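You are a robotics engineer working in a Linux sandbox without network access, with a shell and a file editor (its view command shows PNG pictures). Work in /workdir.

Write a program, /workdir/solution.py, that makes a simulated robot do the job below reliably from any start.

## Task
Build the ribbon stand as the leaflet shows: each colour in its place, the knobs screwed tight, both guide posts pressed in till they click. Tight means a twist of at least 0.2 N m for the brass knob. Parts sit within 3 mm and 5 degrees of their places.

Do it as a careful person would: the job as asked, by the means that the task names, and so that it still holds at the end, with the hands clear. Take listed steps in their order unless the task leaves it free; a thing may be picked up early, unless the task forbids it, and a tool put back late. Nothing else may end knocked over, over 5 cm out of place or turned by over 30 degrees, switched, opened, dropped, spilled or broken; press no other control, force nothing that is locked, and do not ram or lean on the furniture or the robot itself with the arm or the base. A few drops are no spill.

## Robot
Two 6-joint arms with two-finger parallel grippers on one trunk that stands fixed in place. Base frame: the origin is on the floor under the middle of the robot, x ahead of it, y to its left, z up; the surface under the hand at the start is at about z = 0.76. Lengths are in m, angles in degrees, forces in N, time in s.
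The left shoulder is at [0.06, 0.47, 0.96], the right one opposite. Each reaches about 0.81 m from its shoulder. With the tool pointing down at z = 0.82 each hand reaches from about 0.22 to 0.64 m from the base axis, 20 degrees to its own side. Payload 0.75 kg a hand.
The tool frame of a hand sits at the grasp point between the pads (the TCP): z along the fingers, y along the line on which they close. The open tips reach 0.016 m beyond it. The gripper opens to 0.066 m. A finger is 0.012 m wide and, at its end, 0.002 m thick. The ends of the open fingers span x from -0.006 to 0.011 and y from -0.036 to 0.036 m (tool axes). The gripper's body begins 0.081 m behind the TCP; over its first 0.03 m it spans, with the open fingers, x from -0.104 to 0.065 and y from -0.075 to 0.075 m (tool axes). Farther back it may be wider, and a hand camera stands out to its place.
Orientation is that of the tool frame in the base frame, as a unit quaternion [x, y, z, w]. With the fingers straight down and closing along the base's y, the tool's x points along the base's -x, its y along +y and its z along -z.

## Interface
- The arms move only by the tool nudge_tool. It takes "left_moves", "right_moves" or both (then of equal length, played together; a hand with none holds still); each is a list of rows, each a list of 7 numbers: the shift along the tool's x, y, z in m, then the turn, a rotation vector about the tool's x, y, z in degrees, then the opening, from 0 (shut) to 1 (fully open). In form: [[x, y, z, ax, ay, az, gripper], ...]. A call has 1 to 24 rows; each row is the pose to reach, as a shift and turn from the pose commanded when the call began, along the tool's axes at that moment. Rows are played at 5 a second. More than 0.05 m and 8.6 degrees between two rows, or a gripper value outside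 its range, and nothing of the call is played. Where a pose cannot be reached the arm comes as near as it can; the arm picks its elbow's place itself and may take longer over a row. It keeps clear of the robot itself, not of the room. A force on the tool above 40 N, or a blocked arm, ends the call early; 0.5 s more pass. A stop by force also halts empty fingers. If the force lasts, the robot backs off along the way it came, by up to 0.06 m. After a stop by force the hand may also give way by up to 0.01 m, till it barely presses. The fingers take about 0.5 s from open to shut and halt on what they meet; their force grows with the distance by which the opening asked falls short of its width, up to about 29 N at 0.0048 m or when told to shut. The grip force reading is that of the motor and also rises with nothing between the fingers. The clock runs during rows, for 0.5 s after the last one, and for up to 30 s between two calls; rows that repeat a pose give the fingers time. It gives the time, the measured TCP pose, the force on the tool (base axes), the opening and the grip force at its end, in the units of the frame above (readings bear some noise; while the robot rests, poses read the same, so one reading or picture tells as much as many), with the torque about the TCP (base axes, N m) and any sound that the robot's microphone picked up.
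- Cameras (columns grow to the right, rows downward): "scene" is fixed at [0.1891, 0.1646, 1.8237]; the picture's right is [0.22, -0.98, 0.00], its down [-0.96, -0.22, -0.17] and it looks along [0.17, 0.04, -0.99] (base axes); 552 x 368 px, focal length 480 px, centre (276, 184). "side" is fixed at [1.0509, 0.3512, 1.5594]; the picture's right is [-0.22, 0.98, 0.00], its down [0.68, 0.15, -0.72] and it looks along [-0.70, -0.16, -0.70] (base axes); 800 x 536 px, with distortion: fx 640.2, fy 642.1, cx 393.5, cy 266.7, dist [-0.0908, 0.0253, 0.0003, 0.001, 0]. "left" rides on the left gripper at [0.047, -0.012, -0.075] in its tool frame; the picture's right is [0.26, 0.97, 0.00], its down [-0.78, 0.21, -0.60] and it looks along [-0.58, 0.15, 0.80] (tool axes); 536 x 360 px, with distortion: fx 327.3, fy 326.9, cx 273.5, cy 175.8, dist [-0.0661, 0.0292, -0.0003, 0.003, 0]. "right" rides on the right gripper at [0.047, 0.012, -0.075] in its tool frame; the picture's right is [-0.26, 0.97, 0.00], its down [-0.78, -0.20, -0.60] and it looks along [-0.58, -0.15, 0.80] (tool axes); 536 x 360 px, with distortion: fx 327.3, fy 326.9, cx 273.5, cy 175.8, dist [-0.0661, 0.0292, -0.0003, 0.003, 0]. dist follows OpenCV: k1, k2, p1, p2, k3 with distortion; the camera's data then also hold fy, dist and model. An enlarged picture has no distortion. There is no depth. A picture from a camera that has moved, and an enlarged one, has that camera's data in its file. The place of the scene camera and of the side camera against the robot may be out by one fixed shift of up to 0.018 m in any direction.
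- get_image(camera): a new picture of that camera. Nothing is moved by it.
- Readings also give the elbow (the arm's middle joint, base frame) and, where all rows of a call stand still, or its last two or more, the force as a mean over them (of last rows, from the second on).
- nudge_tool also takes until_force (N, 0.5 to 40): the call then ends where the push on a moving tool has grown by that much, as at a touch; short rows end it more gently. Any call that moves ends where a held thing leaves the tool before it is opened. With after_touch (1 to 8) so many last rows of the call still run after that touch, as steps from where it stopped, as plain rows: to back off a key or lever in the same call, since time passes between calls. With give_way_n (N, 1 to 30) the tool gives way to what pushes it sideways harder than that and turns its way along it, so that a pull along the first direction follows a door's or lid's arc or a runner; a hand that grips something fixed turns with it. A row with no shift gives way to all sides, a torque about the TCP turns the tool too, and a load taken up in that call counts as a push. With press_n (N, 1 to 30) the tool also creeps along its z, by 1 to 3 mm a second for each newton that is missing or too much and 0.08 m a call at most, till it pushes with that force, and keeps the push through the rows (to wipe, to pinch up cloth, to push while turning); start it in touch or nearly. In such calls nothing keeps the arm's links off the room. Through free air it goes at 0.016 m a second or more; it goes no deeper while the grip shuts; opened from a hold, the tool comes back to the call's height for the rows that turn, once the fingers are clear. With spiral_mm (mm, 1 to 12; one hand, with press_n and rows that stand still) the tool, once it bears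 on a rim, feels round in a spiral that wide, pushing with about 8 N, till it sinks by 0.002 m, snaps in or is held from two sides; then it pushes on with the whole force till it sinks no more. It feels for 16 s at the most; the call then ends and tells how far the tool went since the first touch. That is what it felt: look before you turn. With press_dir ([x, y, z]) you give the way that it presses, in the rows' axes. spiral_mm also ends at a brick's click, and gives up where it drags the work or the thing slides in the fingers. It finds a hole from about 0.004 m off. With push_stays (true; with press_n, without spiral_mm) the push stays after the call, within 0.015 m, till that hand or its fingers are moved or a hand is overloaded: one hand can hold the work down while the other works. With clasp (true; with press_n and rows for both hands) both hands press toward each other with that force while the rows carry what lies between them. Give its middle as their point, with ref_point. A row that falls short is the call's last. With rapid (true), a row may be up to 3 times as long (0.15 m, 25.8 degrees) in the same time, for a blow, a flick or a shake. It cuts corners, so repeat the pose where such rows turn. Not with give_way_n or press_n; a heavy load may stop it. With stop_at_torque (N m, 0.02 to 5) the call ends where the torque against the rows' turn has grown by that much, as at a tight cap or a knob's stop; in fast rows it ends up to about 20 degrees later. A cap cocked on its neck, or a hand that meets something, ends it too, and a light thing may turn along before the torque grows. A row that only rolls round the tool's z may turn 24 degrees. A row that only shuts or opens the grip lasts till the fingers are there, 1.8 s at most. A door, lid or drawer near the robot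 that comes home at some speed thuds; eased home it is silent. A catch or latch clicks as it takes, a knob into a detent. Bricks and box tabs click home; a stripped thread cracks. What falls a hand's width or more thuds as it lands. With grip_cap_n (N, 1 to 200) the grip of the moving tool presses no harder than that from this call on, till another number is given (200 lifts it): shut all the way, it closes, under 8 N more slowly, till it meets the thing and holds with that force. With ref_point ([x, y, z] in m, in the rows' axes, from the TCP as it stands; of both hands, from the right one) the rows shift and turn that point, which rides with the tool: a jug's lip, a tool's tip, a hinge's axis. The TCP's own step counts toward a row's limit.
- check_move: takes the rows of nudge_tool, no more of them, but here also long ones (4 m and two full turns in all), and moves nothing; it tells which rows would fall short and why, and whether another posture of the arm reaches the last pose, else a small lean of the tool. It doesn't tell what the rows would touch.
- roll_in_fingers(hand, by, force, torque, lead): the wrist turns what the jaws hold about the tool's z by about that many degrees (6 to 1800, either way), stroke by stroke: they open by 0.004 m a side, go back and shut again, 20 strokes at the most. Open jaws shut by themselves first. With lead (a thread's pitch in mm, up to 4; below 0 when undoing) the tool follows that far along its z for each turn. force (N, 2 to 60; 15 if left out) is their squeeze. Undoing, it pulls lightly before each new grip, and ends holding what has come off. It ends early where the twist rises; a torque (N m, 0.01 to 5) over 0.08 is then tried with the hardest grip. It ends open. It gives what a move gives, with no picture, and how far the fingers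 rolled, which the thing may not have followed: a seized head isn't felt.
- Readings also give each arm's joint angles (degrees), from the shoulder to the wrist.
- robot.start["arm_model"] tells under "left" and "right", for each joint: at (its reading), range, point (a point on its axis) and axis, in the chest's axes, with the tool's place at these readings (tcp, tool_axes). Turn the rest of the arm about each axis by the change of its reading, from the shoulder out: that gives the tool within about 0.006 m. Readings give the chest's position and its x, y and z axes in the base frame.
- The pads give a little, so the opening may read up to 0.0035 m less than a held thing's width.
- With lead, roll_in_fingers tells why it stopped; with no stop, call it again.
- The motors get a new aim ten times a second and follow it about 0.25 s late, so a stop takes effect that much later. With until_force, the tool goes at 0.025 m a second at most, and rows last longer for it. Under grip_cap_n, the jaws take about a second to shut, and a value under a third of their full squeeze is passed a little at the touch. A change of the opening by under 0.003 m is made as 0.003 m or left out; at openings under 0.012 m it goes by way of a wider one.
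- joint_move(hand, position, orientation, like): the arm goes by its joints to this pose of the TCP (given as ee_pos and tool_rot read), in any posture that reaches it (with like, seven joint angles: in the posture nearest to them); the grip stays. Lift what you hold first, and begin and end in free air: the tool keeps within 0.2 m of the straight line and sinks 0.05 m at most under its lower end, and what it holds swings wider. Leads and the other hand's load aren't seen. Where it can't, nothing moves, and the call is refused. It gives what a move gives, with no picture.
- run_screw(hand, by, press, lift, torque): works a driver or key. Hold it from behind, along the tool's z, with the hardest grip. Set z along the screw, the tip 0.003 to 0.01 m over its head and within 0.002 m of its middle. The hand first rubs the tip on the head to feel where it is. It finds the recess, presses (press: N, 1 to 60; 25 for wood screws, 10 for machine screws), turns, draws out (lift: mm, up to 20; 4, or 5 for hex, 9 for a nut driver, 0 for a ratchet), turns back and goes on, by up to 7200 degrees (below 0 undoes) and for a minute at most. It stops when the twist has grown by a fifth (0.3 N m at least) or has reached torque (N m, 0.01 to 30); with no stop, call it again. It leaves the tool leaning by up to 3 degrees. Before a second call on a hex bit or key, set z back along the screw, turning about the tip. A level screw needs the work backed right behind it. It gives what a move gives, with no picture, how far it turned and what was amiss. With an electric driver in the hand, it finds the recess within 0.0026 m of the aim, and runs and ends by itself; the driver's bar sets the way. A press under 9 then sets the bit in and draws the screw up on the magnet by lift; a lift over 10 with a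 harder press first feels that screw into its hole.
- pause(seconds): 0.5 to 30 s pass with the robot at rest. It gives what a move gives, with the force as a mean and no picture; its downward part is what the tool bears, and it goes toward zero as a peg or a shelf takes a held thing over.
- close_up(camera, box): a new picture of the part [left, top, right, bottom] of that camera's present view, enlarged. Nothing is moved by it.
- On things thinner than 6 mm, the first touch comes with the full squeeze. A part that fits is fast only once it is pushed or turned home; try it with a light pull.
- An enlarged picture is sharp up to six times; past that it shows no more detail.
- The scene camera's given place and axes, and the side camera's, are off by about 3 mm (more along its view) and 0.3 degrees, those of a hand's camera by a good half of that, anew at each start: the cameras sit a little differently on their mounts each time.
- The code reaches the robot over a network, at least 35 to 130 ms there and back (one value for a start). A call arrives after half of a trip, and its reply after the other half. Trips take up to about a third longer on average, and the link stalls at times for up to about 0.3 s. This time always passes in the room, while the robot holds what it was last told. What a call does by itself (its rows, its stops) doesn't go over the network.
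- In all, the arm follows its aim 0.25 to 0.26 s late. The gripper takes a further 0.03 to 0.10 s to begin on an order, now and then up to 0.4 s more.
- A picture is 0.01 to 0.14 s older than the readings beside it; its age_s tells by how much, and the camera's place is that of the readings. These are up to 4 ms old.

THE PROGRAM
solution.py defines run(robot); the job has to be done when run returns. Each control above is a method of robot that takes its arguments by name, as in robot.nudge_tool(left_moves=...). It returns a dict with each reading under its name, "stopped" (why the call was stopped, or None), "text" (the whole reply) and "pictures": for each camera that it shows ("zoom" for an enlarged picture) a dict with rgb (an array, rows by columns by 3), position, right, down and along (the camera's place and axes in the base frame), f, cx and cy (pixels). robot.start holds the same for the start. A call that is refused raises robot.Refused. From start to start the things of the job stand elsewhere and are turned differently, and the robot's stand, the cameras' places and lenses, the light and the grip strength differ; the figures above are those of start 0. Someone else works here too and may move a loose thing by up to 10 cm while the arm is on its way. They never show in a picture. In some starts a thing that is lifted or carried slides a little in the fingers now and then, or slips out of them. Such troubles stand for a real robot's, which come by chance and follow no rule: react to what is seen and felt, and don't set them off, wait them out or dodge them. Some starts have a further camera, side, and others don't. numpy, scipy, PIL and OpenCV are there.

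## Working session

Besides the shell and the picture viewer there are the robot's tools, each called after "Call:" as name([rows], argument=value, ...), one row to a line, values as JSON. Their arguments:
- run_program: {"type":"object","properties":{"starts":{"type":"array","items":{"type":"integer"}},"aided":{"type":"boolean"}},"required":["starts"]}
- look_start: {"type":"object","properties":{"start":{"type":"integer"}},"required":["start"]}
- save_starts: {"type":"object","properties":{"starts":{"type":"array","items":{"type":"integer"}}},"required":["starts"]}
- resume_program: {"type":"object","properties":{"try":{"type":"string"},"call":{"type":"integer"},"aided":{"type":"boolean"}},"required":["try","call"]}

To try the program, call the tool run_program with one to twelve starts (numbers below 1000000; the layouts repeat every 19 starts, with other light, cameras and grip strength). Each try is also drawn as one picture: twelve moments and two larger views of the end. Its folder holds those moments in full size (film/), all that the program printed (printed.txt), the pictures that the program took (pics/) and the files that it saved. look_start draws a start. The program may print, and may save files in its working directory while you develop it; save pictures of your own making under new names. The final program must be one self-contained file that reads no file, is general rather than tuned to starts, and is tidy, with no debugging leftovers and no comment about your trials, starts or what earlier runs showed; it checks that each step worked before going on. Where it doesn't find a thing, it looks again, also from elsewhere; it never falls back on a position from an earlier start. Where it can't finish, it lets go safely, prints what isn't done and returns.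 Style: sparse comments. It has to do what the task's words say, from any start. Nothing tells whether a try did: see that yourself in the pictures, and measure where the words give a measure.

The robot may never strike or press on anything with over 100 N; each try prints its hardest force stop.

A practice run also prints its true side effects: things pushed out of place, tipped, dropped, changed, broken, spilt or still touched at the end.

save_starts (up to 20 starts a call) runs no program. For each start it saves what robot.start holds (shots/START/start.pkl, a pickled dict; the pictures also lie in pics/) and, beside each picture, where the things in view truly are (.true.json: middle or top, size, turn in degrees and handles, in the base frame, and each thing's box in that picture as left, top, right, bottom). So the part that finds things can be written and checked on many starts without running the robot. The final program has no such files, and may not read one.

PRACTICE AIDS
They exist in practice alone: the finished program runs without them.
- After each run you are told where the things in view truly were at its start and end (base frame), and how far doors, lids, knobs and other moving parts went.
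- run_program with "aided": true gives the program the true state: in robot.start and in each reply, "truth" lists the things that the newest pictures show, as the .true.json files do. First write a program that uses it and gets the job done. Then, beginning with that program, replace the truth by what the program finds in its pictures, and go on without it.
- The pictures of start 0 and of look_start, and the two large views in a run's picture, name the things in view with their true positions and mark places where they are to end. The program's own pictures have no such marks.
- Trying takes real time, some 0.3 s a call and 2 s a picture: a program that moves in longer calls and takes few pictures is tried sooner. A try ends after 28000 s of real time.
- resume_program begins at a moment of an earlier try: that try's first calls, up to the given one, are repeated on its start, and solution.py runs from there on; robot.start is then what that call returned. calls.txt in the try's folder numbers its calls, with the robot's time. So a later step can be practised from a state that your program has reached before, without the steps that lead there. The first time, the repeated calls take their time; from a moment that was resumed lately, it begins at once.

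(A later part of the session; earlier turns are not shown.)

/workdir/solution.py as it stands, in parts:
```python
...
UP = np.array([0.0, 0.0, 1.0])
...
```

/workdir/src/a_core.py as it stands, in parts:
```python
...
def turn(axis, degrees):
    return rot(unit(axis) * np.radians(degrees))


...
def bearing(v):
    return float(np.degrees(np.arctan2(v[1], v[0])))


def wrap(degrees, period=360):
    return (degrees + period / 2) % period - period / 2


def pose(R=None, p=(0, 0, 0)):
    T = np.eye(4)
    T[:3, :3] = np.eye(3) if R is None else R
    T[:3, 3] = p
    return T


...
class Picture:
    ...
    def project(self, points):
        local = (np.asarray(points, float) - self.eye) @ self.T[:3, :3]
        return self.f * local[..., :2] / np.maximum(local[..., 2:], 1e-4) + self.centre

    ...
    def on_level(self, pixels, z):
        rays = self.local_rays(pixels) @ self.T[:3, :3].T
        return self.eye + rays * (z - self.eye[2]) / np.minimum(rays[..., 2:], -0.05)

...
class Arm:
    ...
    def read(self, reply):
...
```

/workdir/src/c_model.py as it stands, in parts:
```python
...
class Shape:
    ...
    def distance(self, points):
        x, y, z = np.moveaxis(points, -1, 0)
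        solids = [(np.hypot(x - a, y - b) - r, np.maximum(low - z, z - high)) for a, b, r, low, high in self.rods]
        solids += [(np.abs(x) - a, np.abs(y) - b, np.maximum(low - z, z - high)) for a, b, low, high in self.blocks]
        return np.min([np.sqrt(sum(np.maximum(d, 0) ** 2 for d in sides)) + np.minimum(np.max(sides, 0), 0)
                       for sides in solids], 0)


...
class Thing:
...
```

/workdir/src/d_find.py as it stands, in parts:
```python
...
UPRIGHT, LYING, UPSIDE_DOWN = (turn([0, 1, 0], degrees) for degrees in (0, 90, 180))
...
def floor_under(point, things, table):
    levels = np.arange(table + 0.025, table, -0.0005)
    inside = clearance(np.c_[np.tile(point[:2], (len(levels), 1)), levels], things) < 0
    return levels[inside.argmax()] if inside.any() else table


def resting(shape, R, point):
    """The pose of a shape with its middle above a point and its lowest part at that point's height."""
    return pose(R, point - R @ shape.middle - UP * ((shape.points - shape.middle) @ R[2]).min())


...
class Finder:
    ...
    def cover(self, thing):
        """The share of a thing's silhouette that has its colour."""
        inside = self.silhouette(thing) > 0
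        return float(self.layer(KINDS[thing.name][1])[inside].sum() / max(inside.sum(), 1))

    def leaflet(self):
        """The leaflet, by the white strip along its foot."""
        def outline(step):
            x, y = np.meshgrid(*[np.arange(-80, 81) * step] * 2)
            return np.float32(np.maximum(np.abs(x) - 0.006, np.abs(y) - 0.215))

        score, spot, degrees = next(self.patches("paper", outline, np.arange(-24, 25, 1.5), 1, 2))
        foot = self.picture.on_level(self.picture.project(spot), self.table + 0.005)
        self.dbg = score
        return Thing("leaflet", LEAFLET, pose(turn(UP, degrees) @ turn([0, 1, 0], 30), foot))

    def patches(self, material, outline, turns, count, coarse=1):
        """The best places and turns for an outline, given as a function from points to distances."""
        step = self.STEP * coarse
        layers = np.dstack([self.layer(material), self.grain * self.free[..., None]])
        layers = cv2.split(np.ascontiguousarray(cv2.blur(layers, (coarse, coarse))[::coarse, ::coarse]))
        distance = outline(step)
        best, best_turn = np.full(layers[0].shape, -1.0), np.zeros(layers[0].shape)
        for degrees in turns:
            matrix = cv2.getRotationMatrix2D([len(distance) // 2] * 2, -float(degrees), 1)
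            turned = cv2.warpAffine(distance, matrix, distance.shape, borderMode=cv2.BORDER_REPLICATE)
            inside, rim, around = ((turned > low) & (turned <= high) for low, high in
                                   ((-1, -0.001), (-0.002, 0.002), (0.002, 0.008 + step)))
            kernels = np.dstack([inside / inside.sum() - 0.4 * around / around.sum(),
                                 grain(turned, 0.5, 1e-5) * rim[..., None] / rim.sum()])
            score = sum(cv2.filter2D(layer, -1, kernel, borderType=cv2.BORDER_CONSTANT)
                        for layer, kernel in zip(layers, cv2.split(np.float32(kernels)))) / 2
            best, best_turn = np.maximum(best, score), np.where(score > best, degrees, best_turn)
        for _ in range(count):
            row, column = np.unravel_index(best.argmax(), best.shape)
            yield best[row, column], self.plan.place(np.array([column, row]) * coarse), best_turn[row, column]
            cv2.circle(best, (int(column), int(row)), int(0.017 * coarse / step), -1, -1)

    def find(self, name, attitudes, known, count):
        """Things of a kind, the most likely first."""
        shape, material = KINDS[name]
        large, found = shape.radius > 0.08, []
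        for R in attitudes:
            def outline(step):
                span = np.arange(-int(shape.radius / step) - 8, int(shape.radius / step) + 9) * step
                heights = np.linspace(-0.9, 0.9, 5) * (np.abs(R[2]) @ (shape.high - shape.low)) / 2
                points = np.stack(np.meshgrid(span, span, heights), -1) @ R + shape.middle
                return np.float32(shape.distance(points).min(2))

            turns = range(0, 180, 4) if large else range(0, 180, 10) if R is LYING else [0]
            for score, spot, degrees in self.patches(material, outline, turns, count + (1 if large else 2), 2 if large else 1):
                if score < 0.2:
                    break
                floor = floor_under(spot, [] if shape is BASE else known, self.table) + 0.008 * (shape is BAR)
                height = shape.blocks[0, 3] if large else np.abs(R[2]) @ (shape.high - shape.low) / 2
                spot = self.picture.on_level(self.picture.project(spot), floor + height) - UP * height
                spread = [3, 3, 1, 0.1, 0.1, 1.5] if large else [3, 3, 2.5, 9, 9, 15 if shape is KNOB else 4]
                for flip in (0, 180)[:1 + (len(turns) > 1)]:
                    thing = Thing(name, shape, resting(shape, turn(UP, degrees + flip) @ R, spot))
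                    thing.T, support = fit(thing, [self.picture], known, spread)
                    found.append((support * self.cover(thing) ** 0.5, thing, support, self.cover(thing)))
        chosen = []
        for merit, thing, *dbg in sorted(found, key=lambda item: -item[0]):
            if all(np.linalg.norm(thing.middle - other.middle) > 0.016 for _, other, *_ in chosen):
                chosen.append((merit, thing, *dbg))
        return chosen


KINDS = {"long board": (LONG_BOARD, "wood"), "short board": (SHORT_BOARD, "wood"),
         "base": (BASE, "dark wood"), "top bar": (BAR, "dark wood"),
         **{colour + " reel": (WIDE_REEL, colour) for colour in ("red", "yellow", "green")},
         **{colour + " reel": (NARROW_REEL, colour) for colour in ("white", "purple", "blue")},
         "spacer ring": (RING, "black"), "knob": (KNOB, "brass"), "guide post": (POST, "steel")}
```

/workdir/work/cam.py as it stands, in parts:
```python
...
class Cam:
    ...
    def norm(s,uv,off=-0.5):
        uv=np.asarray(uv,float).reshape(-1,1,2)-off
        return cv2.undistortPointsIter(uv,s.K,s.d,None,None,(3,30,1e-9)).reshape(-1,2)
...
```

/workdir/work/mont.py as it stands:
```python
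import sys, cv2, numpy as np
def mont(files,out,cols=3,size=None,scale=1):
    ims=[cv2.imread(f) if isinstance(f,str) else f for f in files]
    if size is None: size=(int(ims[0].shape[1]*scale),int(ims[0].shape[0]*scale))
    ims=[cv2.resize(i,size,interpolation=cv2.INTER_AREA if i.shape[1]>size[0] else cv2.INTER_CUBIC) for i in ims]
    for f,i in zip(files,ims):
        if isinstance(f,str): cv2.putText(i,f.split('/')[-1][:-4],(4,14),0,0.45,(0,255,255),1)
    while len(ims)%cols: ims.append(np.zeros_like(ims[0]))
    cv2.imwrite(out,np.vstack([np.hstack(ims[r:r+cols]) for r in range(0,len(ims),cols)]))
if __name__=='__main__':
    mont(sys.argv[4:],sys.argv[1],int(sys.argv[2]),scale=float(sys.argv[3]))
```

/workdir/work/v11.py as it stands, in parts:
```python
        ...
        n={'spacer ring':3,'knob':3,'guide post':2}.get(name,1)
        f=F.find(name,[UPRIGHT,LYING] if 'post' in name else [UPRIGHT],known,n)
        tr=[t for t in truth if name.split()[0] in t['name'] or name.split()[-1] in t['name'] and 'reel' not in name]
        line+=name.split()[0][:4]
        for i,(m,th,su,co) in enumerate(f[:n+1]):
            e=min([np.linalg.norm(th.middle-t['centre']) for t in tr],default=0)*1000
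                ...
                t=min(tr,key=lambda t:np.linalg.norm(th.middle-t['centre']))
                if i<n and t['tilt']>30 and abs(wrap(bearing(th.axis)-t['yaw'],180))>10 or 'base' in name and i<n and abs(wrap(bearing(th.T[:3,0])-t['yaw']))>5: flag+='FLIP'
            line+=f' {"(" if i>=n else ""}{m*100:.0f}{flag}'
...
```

View /workdir/work/a.png

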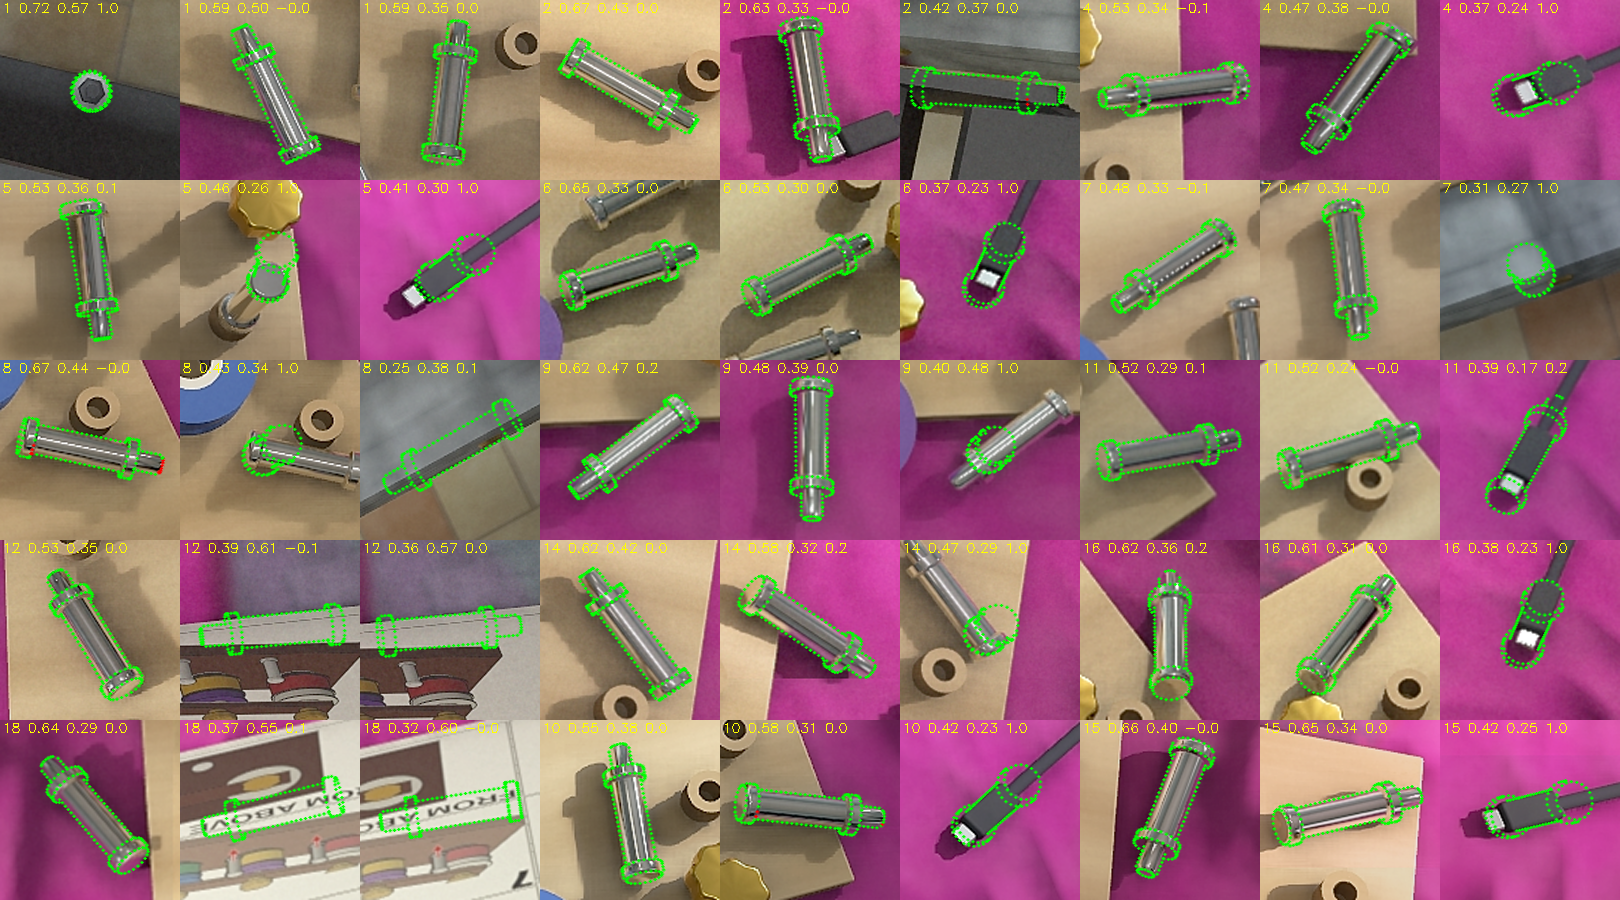

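```bash
cd /workdir; cat > /tmp/x.py <<'EOF'
s=open('/workdir/src/d_find.py').read()
s=s.replace('''            return np.float32(np.maximum(np.abs(x) - 0.006, np.abs(y) - 0.215))
''','''            depth = np.where(x < -0.002, 0.002 - x / 4, -x)
            return np.float32(np.where(x > 0.02, 1, np.maximum(depth, np.abs(y) - 0.215)))
''').replace("self.table + 0.005)\n","self.table) + [0.003, 0, 0]\n")
s=s.replace("def patches(self, material, outline, turns, count, coarse=1):","def patches(self, material, outline, turns, count, coarse):")
s=s.replace("int(0.017 * coarse / step)","int(0.024 * coarse / step)")
a=s.index("    def find(self"); b=s.index("KINDS = ")
s=s[:a]+'''    def guesses(self, name, R, known, count):
        shape, material = KINDS[name]
        large = shape.radius > 0.08
        half = np.ptp(shape.points @ R[2]) / 2

        def outline(step):
            span = np.arange(-int(shape.radius / step) - 8, int(shape.radius / step) + 9) * step
            points = np.stack(np.meshgrid(span, span, np.linspace(-0.9, 0.9, 5) * half), -1) @ R + shape.middle
            return np.float32(shape.distance(points).min(2))

        turns = range(0, 180, 4) if large else range(0, 180, 10) if R is LYING else [0]
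        for score, spot, degrees in self.patches(material, outline, turns, count, 2 if large else 1):
            if score > 0.2:
                floor = floor_under(spot, [] if shape is BASE else known, self.table) + 0.008 * (shape is BAR)
                height = shape.blocks[0, 3] if large else half
                spot = self.picture.on_level(self.picture.project(spot), floor + height) - UP * height
                for flip in (0, 180)[:1 + (len(turns) > 1)]:
                    yield resting(shape, turn(UP, degrees + flip) @ R, spot)

    def find(self, name, known, count):
        """Things of a kind with their merits, the most likely first."""
        shape, found = KINDS[name][0], []
        if shape is POST:
            poses = list(self.guesses(name, LYING, known, count + 4))
            poses += [board.T @ pose(None, [x / 1000, y / 1000, 0.009])
                      for board in known if board.shape is SHORT_BOARD for x, y in HOLDERS]
        else:
            poses = self.guesses(name, UPRIGHT, known, count + 1 + (shape is RING))
        for T in poses:
            thing = Thing(name, shape, T)
            spread = [3, 3, 1, 0.1, 0.1, 1.5] if shape.radius > 0.08 else [3, 3, 2.5, 9, 9, 15 if shape is KNOB else 4]
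            thing.T, support = fit(thing, [self.picture], known, spread)
            found.append((support * self.cover(thing) ** 0.5, thing))
        chosen = []
        for merit, thing in sorted(found, key=lambda item: -item[0]):
            if all(np.linalg.norm(thing.middle - other.middle) > 0.016 for _, other in chosen):
                chosen.append((merit, thing))
        return chosen


'''+s[b:]
open('/workdir/src/d_find.py','w').write(s)
s=open('/workdir/work/v11.py').read()
s=s.replace("F.find(name,[UPRIGHT,LYING] if 'post' in name else [UPRIGHT],known,n)","F.find(name,known,n)").replace("(m,th,su,co)","(m,th)").replace("if i<n and t['tilt']>30 and abs(wrap(bearing(th.axis)-t['yaw'],180))>10 or","if")
open('/workdir/work/v11.py','w').write(s)
EOF
python3 /tmp/x.py
export OMP_NUM_THREADS=1 OPENBLAS_NUM_THREADS=1; (python3 work/v11.py 0 2 4 6 8 10 12 14 16 18 > work/c0.txt 2>&1 & python3 work/v11.py 1 3 5 7 9 11 13 15 17 > work/c1.txt 2>&1; wait); cat work/c0.txt work/c1.txt | sed 's/long.*|guid/|guid/' | tr '\n' ' '; cat work/c?.txt | grep -o 'long.*|guid' | grep -E '!|FLIP'; python3 work/mont.py work/a.png 2 0.9 work/w{5,8,12,18}.png
```

```text
0: 0.81 |guid 40 28 (16 | 8.2 2: 0.77 |guid 44 36 (26 | 8.4 4: 0.79 |guid 31 29 (18 | 8.6 6: 0.76 |guid 37 29 (16 | 8.9 8: 0.75 |guid 44 16! (16 | 8.9 10: 0.76 |guid 34 32 (18 | 8.7 12: 0.69 |guid 35 31 (20 | 8.7 14: 0.77 |guid 35 32 (17 | 8.7 16: 0.78 |guid 37 34 (18 | 9.2 18: 0.70 |guid 34 21 (16 | 8.8 1: 0.71 |guid 35 34 (22 | 8.8 3: 0.75 |guid 35 31 (19 | 8.0 5: 0.78 |guid 35 32 (20 | 8.4 7: 0.76 |guid 24 23 (18 | 8.8 9: 0.81 |guid 39 30 (27 | 8.9 11: 0.76 |guid 28 26 (17 | 8.8 13: 0.75 |guid 39 32 (20 | 8.6 15: 0.80 |guid 38 32 (22 | 8.9 17: 0.70 |guid 36 33! (23 | 9.2 
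```

View /workdir/work/a.png

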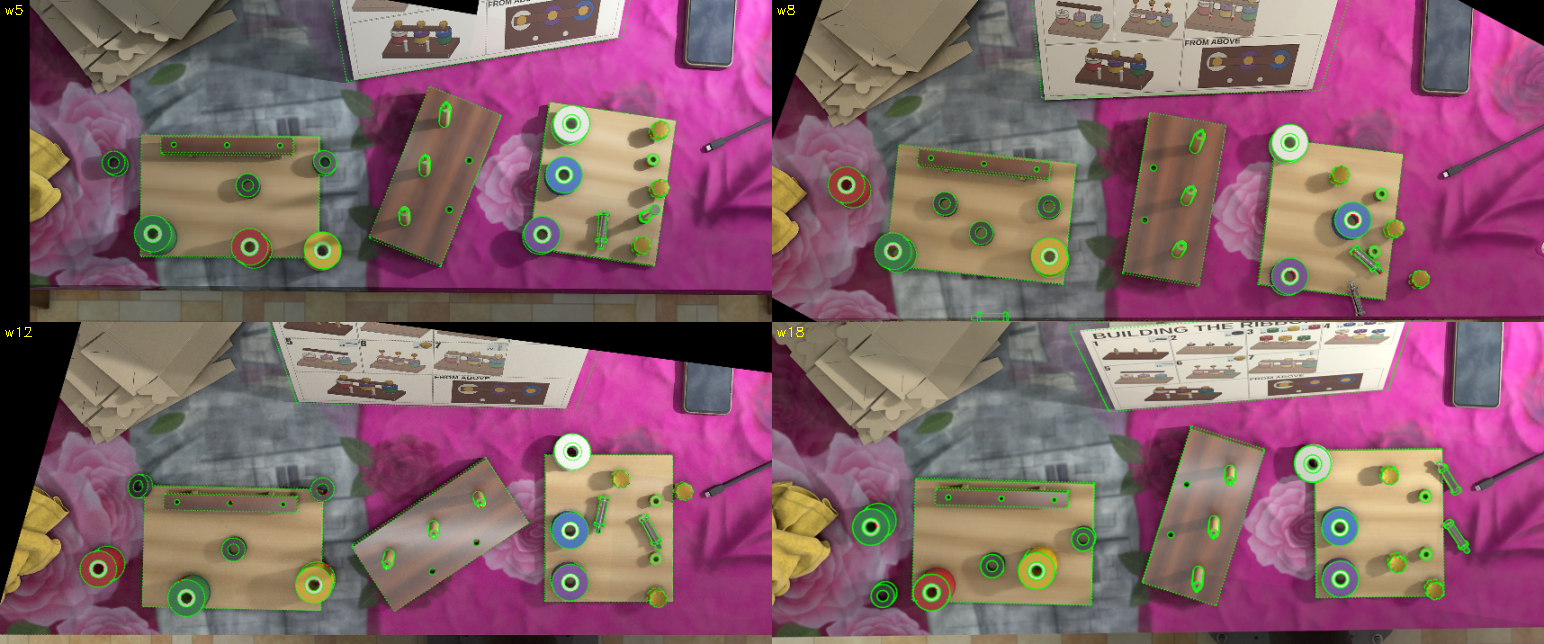

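```bash
cd /workdir && ls && ls src work runs && wc -l src/*.py && cat src/a_core.py
```

```text
pics
runs
shots
solution.py
src
start0
work
runs:
002_start14
003_start13
004_start13
005_start0
005_start13
006_start13
007_start13
008_start13
009_start13
010_start190
010_start191
010_start192
010_start193
010_start194
010_start195
010_start196
010_start197
010_start198
010_start199
011_start200
011_start201
011_start202
011_start203
011_start204
011_start205
011_start206
011_start207
011_start208

src:
a_core.py
b_calib.py
c_model.py
d_find.py

work:
a.png
b.png
ba.py
ba_005_start0.pkl
ba_005_start13.pkl
c0.txt
c1.txt
cal0.pkl
cal1.pkl
cal10.pkl
cal11.pkl
cal12.pkl
cal13.pkl
cal14.pkl
cal15.pkl
cal16.pkl
cal17.pkl
cal18.pkl
cal2.pkl
cal3.pkl
cal4.pkl
cal5.pkl
cal6.pkl
cal7.pkl
cal8.pkl
cal9.pkl
calall.py
calt.py
cam.py
collect1.py
dev.py
fing.py
fitk.py
fitk2.py
fitk3.py
id1.py
m0.png
m18.png
m9.png
match_005_start0.pkl
match_005_start13.pkl
meas.py
mont.py
o.txt
res_005_start0_left.pkl
res_005_start0_right.pkl
res_005_start13_left.pkl
res_005_start13_right.pkl
sfm.py
sv0.pkl
sv1.pkl
sv10.pkl
sv11.pkl
sv12.pkl
sv13.pkl
sv14.pkl
sv15.pkl
sv16.pkl
sv17.pkl
sv18.pkl
sv2.pkl
sv3.pkl
sv4.pkl
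sv5.pkl
sv6.pkl
sv7.pkl
sv8.pkl
sv9.pkl
t_data.py
t_geo.py
t_geo2.py
v1.py
v10.py
v11.py
v12.py
v13.py
v2.py
v3.py
v4.py
v5.py
v6.py
v7.py
v8.py
v9.py
w0.png
w1.png
w10.png
w11.png
w12.png
w13.png
w14.png
w15.png
w16.png
w17.png
w18.png
w2.png
w3.png
w4.png
w5.png
w6.png
w7.png
w8.png
w9.png
world0.pkl
world1.pkl
world10.pkl
world11.pkl
world12.pkl
world13.pkl
world14.pkl
world15.pkl
world16.pkl
world17.pkl
world18.pkl
world2.pkl
world3.pkl
world4.pkl
world5.pkl
world6.pkl
world7.pkl
world8.pkl
world9.pkl
  381 src/a_core.py
  130 src/b_calib.py
  196 src/c_model.py
  171 src/d_find.py
  878 total
"""Builds the ribbon stand: spacer rings, wide reels, narrow reels, top bar, knobs, guide posts."""
import functools
import itertools

import cv2
import numpy as np

TABLE = 0.76
WORK_AREA = (0.2, 0.74, -0.38, 0.94)
UP = np.array([0.0, 0.0, 1.0])
FINGER = ((17, (-2, 12), (-2, 4)), (-35, (-26, 22), (-1, 22)), (-50, (-28, 30), (0, 30)))


class Trouble(Exception):
    """A step that did not work."""


# ---------------------------------------------------------------- geometry

def unit(v):
    v = np.asarray(v, float)
    return v / np.maximum(np.linalg.norm(v, axis=-1, keepdims=True), 1e-12)


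def rot(vector):
    return cv2.Rodrigues(np.asarray(vector, float))[0]


def rotvec(R):
    axis = np.array([R[2, 1] - R[1, 2], R[0, 2] - R[2, 0], R[1, 0] - R[0, 1]]) / 2
    sin, cos = np.linalg.norm(axis), (np.trace(R) - 1) / 2
    if cos < -0.99:
        return cv2.Rodrigues(np.ascontiguousarray(R))[0].ravel()
    return axis * (np.arctan2(sin, cos) / max(sin, 1e-12))


def turn(axis, degrees):
    return rot(unit(axis) * np.radians(degrees))


def angle(a, b):
    return float(np.degrees(np.arccos(np.clip(unit(a) @ unit(b), -1, 1))))


def swing(a, b):
    """The shortest rotation that takes direction a to b."""
    axis = np.cross(a, b)
    if np.linalg.norm(axis) < 1e-9:
        axis = np.cross(a, [0.3, 0.5, 0.8])
    return turn(axis, angle(a, b))


def heading(degrees):
    return np.array([np.cos(np.radians(degrees)), np.sin(np.radians(degrees)), 0.0])


def bearing(v):
    return float(np.degrees(np.arctan2(v[1], v[0])))


def wrap(degrees, period=360):
    return (degrees + period / 2) % period - period / 2


def pose(R=None, p=(0, 0, 0)):
    T = np.eye(4)
    T[:3, :3] = np.eye(3) if R is None else R
    T[:3, 3] = p
    return T


def inverse(T):
    return pose(T[:3, :3].T, -T[:3, :3].T @ T[:3, 3])


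def apply(T, points):
    return np.asarray(points, float) @ T[:3, :3].T + T[:3, 3]


def shifted(T, shift):
    return pose(T[:3, :3], T[:3, 3] + shift)


def raised(T, height):
    return shifted(T, UP * height)


def blend(A, B, s):
    R = rot(s * rotvec(B[:3, :3] @ A[:3, :3].T)) @ A[:3, :3]
    return pose(R, A[:3, 3] + s * (B[:3, 3] - A[:3, 3]))


def gap(A, B):
    return np.linalg.norm(A[:3, 3] - B[:3, 3]), np.degrees(np.linalg.norm(rotvec(B[:3, :3] @ A[:3, :3].T)))


def squared(R):
    u, _, vt = np.linalg.svd(np.asarray(R, float))
    return u @ vt


def hand_rotation(yaw, lean=0.0, towards=None):
    """Fingers down, the camera looking along yaw, then the fingertips swung towards a bearing."""
    towards = yaw if towards is None else towards
    return turn(heading(towards - 90), lean) @ turn(UP, yaw) @ np.diag([-1.0, 1.0, -1.0])


# ---------------------------------------------------------------- pictures

class Picture:
    """A picture with its camera; T is the camera's pose, with axes right, down and along."""

    def __init__(self, data):
        self.rgb = np.ascontiguousarray(data["rgb"])
        self.given = pose(squared(np.array([data["right"], data["down"], data["along"]]).T), data["position"])
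        self.T = self.given
        self.f = float(data["f"])
        self.centre = np.array([data["cx"], data["cy"]], float) - 0.5
        self.arm = self.joints = self.opening = None

    def gain_against(self, other):
        """The factors that give this picture the exposure and colour cast of another one."""
        pixels = np.stack(np.meshgrid(*(np.linspace(3, n - 4, 60) for n in self.size)), -1)
        there = other.project(self.on_level(pixels, TABLE))
        both = other.shows(there) & (self.sample(pixels, self.hidden) == 0) & (other.sample(there, other.hidden) == 0)
        return np.median(((other.sample(there) + 1.0) / (self.sample(pixels) + 1.0))[both], 0) if both.any() else 1

    def smooth(self):
        return cv2.GaussianBlur(self.rgb.astype(np.float32), (0, 0), 0.7)

    def hidden(self):
        """The pixels that show the fingers, or nothing."""
        mask = cv2.dilate(np.uint8(~self.rgb.any(-1)), np.ones((5, 5)))
        if self.arm:
            tool = self.arm.forward(self.joints + self.arm.offset)
            for side in (-1, 1):
                corners = [(x, side * (500 * self.opening + y), z) for z, xs, ys in FINGER for x in xs for y in ys]
                hull = cv2.convexHull(self.project(apply(tool, np.array(corners) / 1000)).astype(np.int32))
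                cv2.fillConvexPoly(mask, hull, 1)
        return mask * np.uint8(255)

    @property
    def eye(self):
        return self.T[:3, 3]

    @property
    def size(self):
        return np.array(self.rgb.shape[1::-1])

    def project(self, points):
        local = (np.asarray(points, float) - self.eye) @ self.T[:3, :3]
        return self.f * local[..., :2] / np.maximum(local[..., 2:], 1e-4) + self.centre

    def local_rays(self, pixels):
        xy = (np.asarray(pixels, float) - self.centre) / self.f
        return np.concatenate([xy, np.ones_like(xy[..., :1])], -1)

    def on_level(self, pixels, z):
        rays = self.local_rays(pixels) @ self.T[:3, :3].T
        return self.eye + rays * (z - self.eye[2]) / np.minimum(rays[..., 2:], -0.05)

    def shows(self, pixels, margin=0):
        return ((pixels >= margin) & (pixels <= self.size - 1 - margin)).all(-1)

    def sample(self, pixels, image=None):
        pixels = np.asarray(pixels, np.float32)
        return cv2.remap(self.rgb if image is None else image, pixels[..., 0], pixels[..., 1], cv2.INTER_LINEAR)


class Plan:
    """A picture redrawn as seen from straight above, true to scale at one height."""

    def __init__(self, picture, z, area, step):
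        self.z, self.step = z, step
        self.origin = np.array([area[0], area[2]])
        x, y = np.meshgrid(np.arange(area[0], area[1], step), np.arange(area[2], area[3], step))
        self.points = np.stack([x, y, np.full_like(x, z)], -1)
        self.pixels = picture.project(self.points)
        self.rgb = picture.sample(self.pixels)
        self.valid = picture.shows(self.pixels) & self.rgb.any(-1)

    def place(self, pixels):
        xy = self.origin + self.step * np.asarray(pixels, float)
        return np.concatenate([xy, np.full_like(xy[..., :1], self.z)], -1)


# ---------------------------------------------------------------- arms

class Arm:
    """One arm. Poses and joint angles are the true ones, that is the readings plus the calibration."""
    JOINTS = [0, 1, 3, 4, 5, 6]
    FULL = 0.066

    def __init__(self, robot, name):
        self.robot, self.name = robot, name
        model = robot.start["arm_model"][name]
        chest = np.array(robot.start["chest position"])
        self.points = np.array(model["point"])[self.JOINTS] + chest
        self.axes = unit(np.array(model["axis"])[self.JOINTS])
        self.at = np.array(model["at"])[self.JOINTS]
        self.limits = np.array(model["range"])[self.JOINTS]
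        self.tool = pose(squared(np.array(model["tool_axes"]).T), np.array(model["tcp"]) + chest)
        self.shoulder = self.points[1]
        self.offset, self.shift, self.mount = np.zeros(6), np.zeros(3), np.eye(4)
        # How far each joint rests from its command after a move down and after a move up its scale.
        self.lag = np.array([[0.22, 2.2, 0.75, 0.3, 0.25, 0.3], [-0.22, 0.3, 0.05, -0.3, -0.25, -0.3]])
        self.command = None
        self.opening = self.FULL
        self.sounds = ""
        self.read(robot.start)

    def chain(self, q):
        T, origins, axes = np.eye(4), [], []
        for point, axis, change in zip(self.points, self.axes, np.radians(q - self.at)):
            origins.append(T[:3, :3] @ point + T[:3, 3])
            axes.append(T[:3, :3] @ axis)
            R = rot(axis * change)
            T = T @ pose(R, point - R @ point)
        T = T @ self.tool
        return T, np.vstack([np.cross(axes, T[:3, 3] - origins).T, np.array(axes).T])

    def forward(self, q):
        return shifted(self.chain(q)[0], self.shift)

    def converge(self, T, q):
        for _ in range(40):
            now, jacobian = self.chain(q)
            error = np.r_[T[:3, 3] - now[:3, 3], rotvec(T[:3, :3] @ now[:3, :3].T)]
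            if np.abs(error).max() < 1e-6:
                return q
            step = np.linalg.solve(jacobian.T @ jacobian + 1e-7 * np.eye(6), jacobian.T @ error)
            q = q + np.degrees(step) * min(1, 0.4 / np.abs(step).max())
        return None

    def stretch(self, T):
        """The wrist's distance from the shoulder, as a share of the most that it can be."""
        wrist = apply(T @ inverse(self.tool), self.points[4])
        length = np.linalg.norm(np.diff(self.points[[1, 2, 4]], axis=0), axis=1).sum()
        return np.linalg.norm(wrist - self.shoulder) / length

    def solve(self, T, seed=None):
        """Joint angles for a pose, or None where it is out of reach."""
        if self.stretch(T) > 0.994:
            return None
        fresh = seed is None
        if fresh:
            way = bearing(T[:3, 3] - 0.2 * T[:3, 2] - self.shoulder)
            sense = np.sign(self.axes[0, 2])
            upright = swing(T[:3, 2], -UP) @ T[:3, :3]
            seed = np.array([sense * way, 10, 90, 0, 80, sense * wrap(way - bearing(-upright[:, 0]))])
        q = self.converge(shifted(T, -self.shift), seed)
        if q is None:
            return None
        if fresh:
            q[5] = wrap(q[5])
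        read = q - self.offset
        inside = (read > self.limits[:, 0] + 4).all() and (read < self.limits[:, 1] - 4).all()
        return q if inside and q[2] > 20 else None

    def read(self, reply):
        x, y, z, w = unit(reply[self.name + "_tool_rot"])
        R = rot(unit([x, y, z]) * 2 * np.arctan2(np.linalg.norm([x, y, z]), w))
        rough = np.array(reply[self.name + "_joint angles"])[self.JOINTS]
        self.given = pose(R, reply[self.name + "_ee_pos"])
        jacobian = self.chain(rough)[1]
        now = self.chain(rough)[0]
        error = np.r_[self.given[:3, 3] - now[:3, 3], rotvec(R @ now[:3, :3].T)]
        weight = np.r_[[1e4] * 3, [1e3] * 3]
        rows = np.vstack([jacobian * weight[:, None], 500 * np.eye(6)])
        self.reading = rough + np.degrees(np.linalg.lstsq(rows, np.r_[error * weight, np.zeros(6)], rcond=None)[0])
        self.width = reply[self.name + "_width"]
        self.force = np.array(reply[self.name + "_contact_force"])
        self.reply = reply
        return reply

    @property
    def q(self):
        return self.reading + self.offset

    @property
    def T(self):
        return self.forward(self.q)

    def wait(self, seconds=0.5):
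        return self.read(self.robot.pause(seconds=seconds))

    def synchronise(self):
        """Sets the command anew where the arm stands, after a call that has changed it by itself."""
        command = self.reading - self.lag.mean(0)
        T = self.chain(command)[0]
        vector = rotvec(T[:3, :3])
        half = np.linalg.norm(vector) / 2
        self.read(self.robot.joint_move(
            hand=self.name, position=T[:3, 3].tolist(), like=np.insert(command, 2, 0).tolist(),
            orientation=np.r_[unit(vector) * np.sin(half), np.cos(half)].tolist()))
        self.command = command

    def play(self, commands, **options):
        """Sends joint commands as rows, split where a step would be too long."""
        dense, last = [], self.command
        for command in commands:
            for count in itertools.count(int(np.abs(command - last).max() / 10) + 1):
                steps = np.linspace(last, command, count + 1)
                poses = [self.chain(q)[0] for q in steps]
                if (np.array([gap(A, B) for A, B in zip(poses, poses[1:])]) < [0.045, 8]).all():
                    break
            dense += list(steps[1:])
            last = command
        for first in range(0, len(dense), 24):
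            part = dense[first:first + 24]
            back = inverse(self.chain(self.command)[0])
            rows = [[*D[:3, 3], *np.degrees(rotvec(D[:3, :3])), self.opening / self.FULL]
                    for D in (back @ self.chain(command)[0] for command in part)]
            reply = self.read(self.robot.nudge_tool(**{self.name + "_moves": np.round(rows, 7).tolist()}, **options))
            self.command = part[-1]
            if reply["stopped"]:
                self.command = None
                break
        return reply

    def follow(self, path, learn=True):
        """Goes through true joint angles, taking up each joint's friction ahead of its way."""
        if self.command is None:
            self.synchronise()
        here, commands = self.q, []
        ahead = self.command - self.reading
        travel = np.zeros(6)
        for q in path:
            step = q - here
            wanted = -np.where(step > 0, self.lag[1], self.lag[0])
            moving = np.abs(step) > 0.025
            travel = np.where(moving, np.where(step * travel > 0, travel, 0) + step, travel)
            ahead = np.where(moving, wanted, ahead)
            commands.append(q - self.offset + ahead)
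            here = np.where(moving, q, here)
        reply = self.play(commands + commands[-1:])
        if learn and not reply["stopped"]:
            seen = self.reading - self.command
            for j in np.nonzero(np.abs(travel) > 0.6)[0]:
                side = int(travel[j] > 0)
                self.lag[side, j] += 0.6 * np.clip(seen[j] - self.lag[side, j], -1, 1)
        return reply

    def line(self, T, step=0.02, start=None, seed=None):
        """Joint angles along the straight way to a pose, or None."""
        start, q = (self.T, self.q) if start is None else (start, seed)
        distance, degrees = gap(start, T)
        count = int(max(distance / step, degrees / 6)) + 1
        path = []
        for k in range(count):
            q = self.solve(blend(start, T, (k + 1) / count), q)
            if q is None:
                return None
            path.append(q)
        return path

    def go(self, T, step=0.02, learn=True):
        path = self.line(T, step)
        if path is None:
            raise Trouble("a pose is out of reach")
        return self.follow(path, learn)

    def grip(self, opening, **options):
        if self.command is None:
            self.synchronise()
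        self.opening = float(np.clip(opening, 0, self.FULL))
        return self.play([self.command] * 3, **options)

    def camera_pose(self, picture):
        correction = self.forward(picture.joints + self.offset) @ inverse(self.chain(picture.joints)[0])
        return correction @ picture.given @ self.mount

    def look(self, box=None):
        width, height = self.robot.start["pictures"][self.name]["rgb"].shape[1::-1]
        box = box or [0, 0, width, height]
        picture = Picture(self.robot.close_up(camera=self.name, box=box)["pictures"]["zoom"])
        picture.arm, picture.joints, picture.opening = self, self.reading, self.width
        picture.T = self.camera_pose(picture)
        return picture
```

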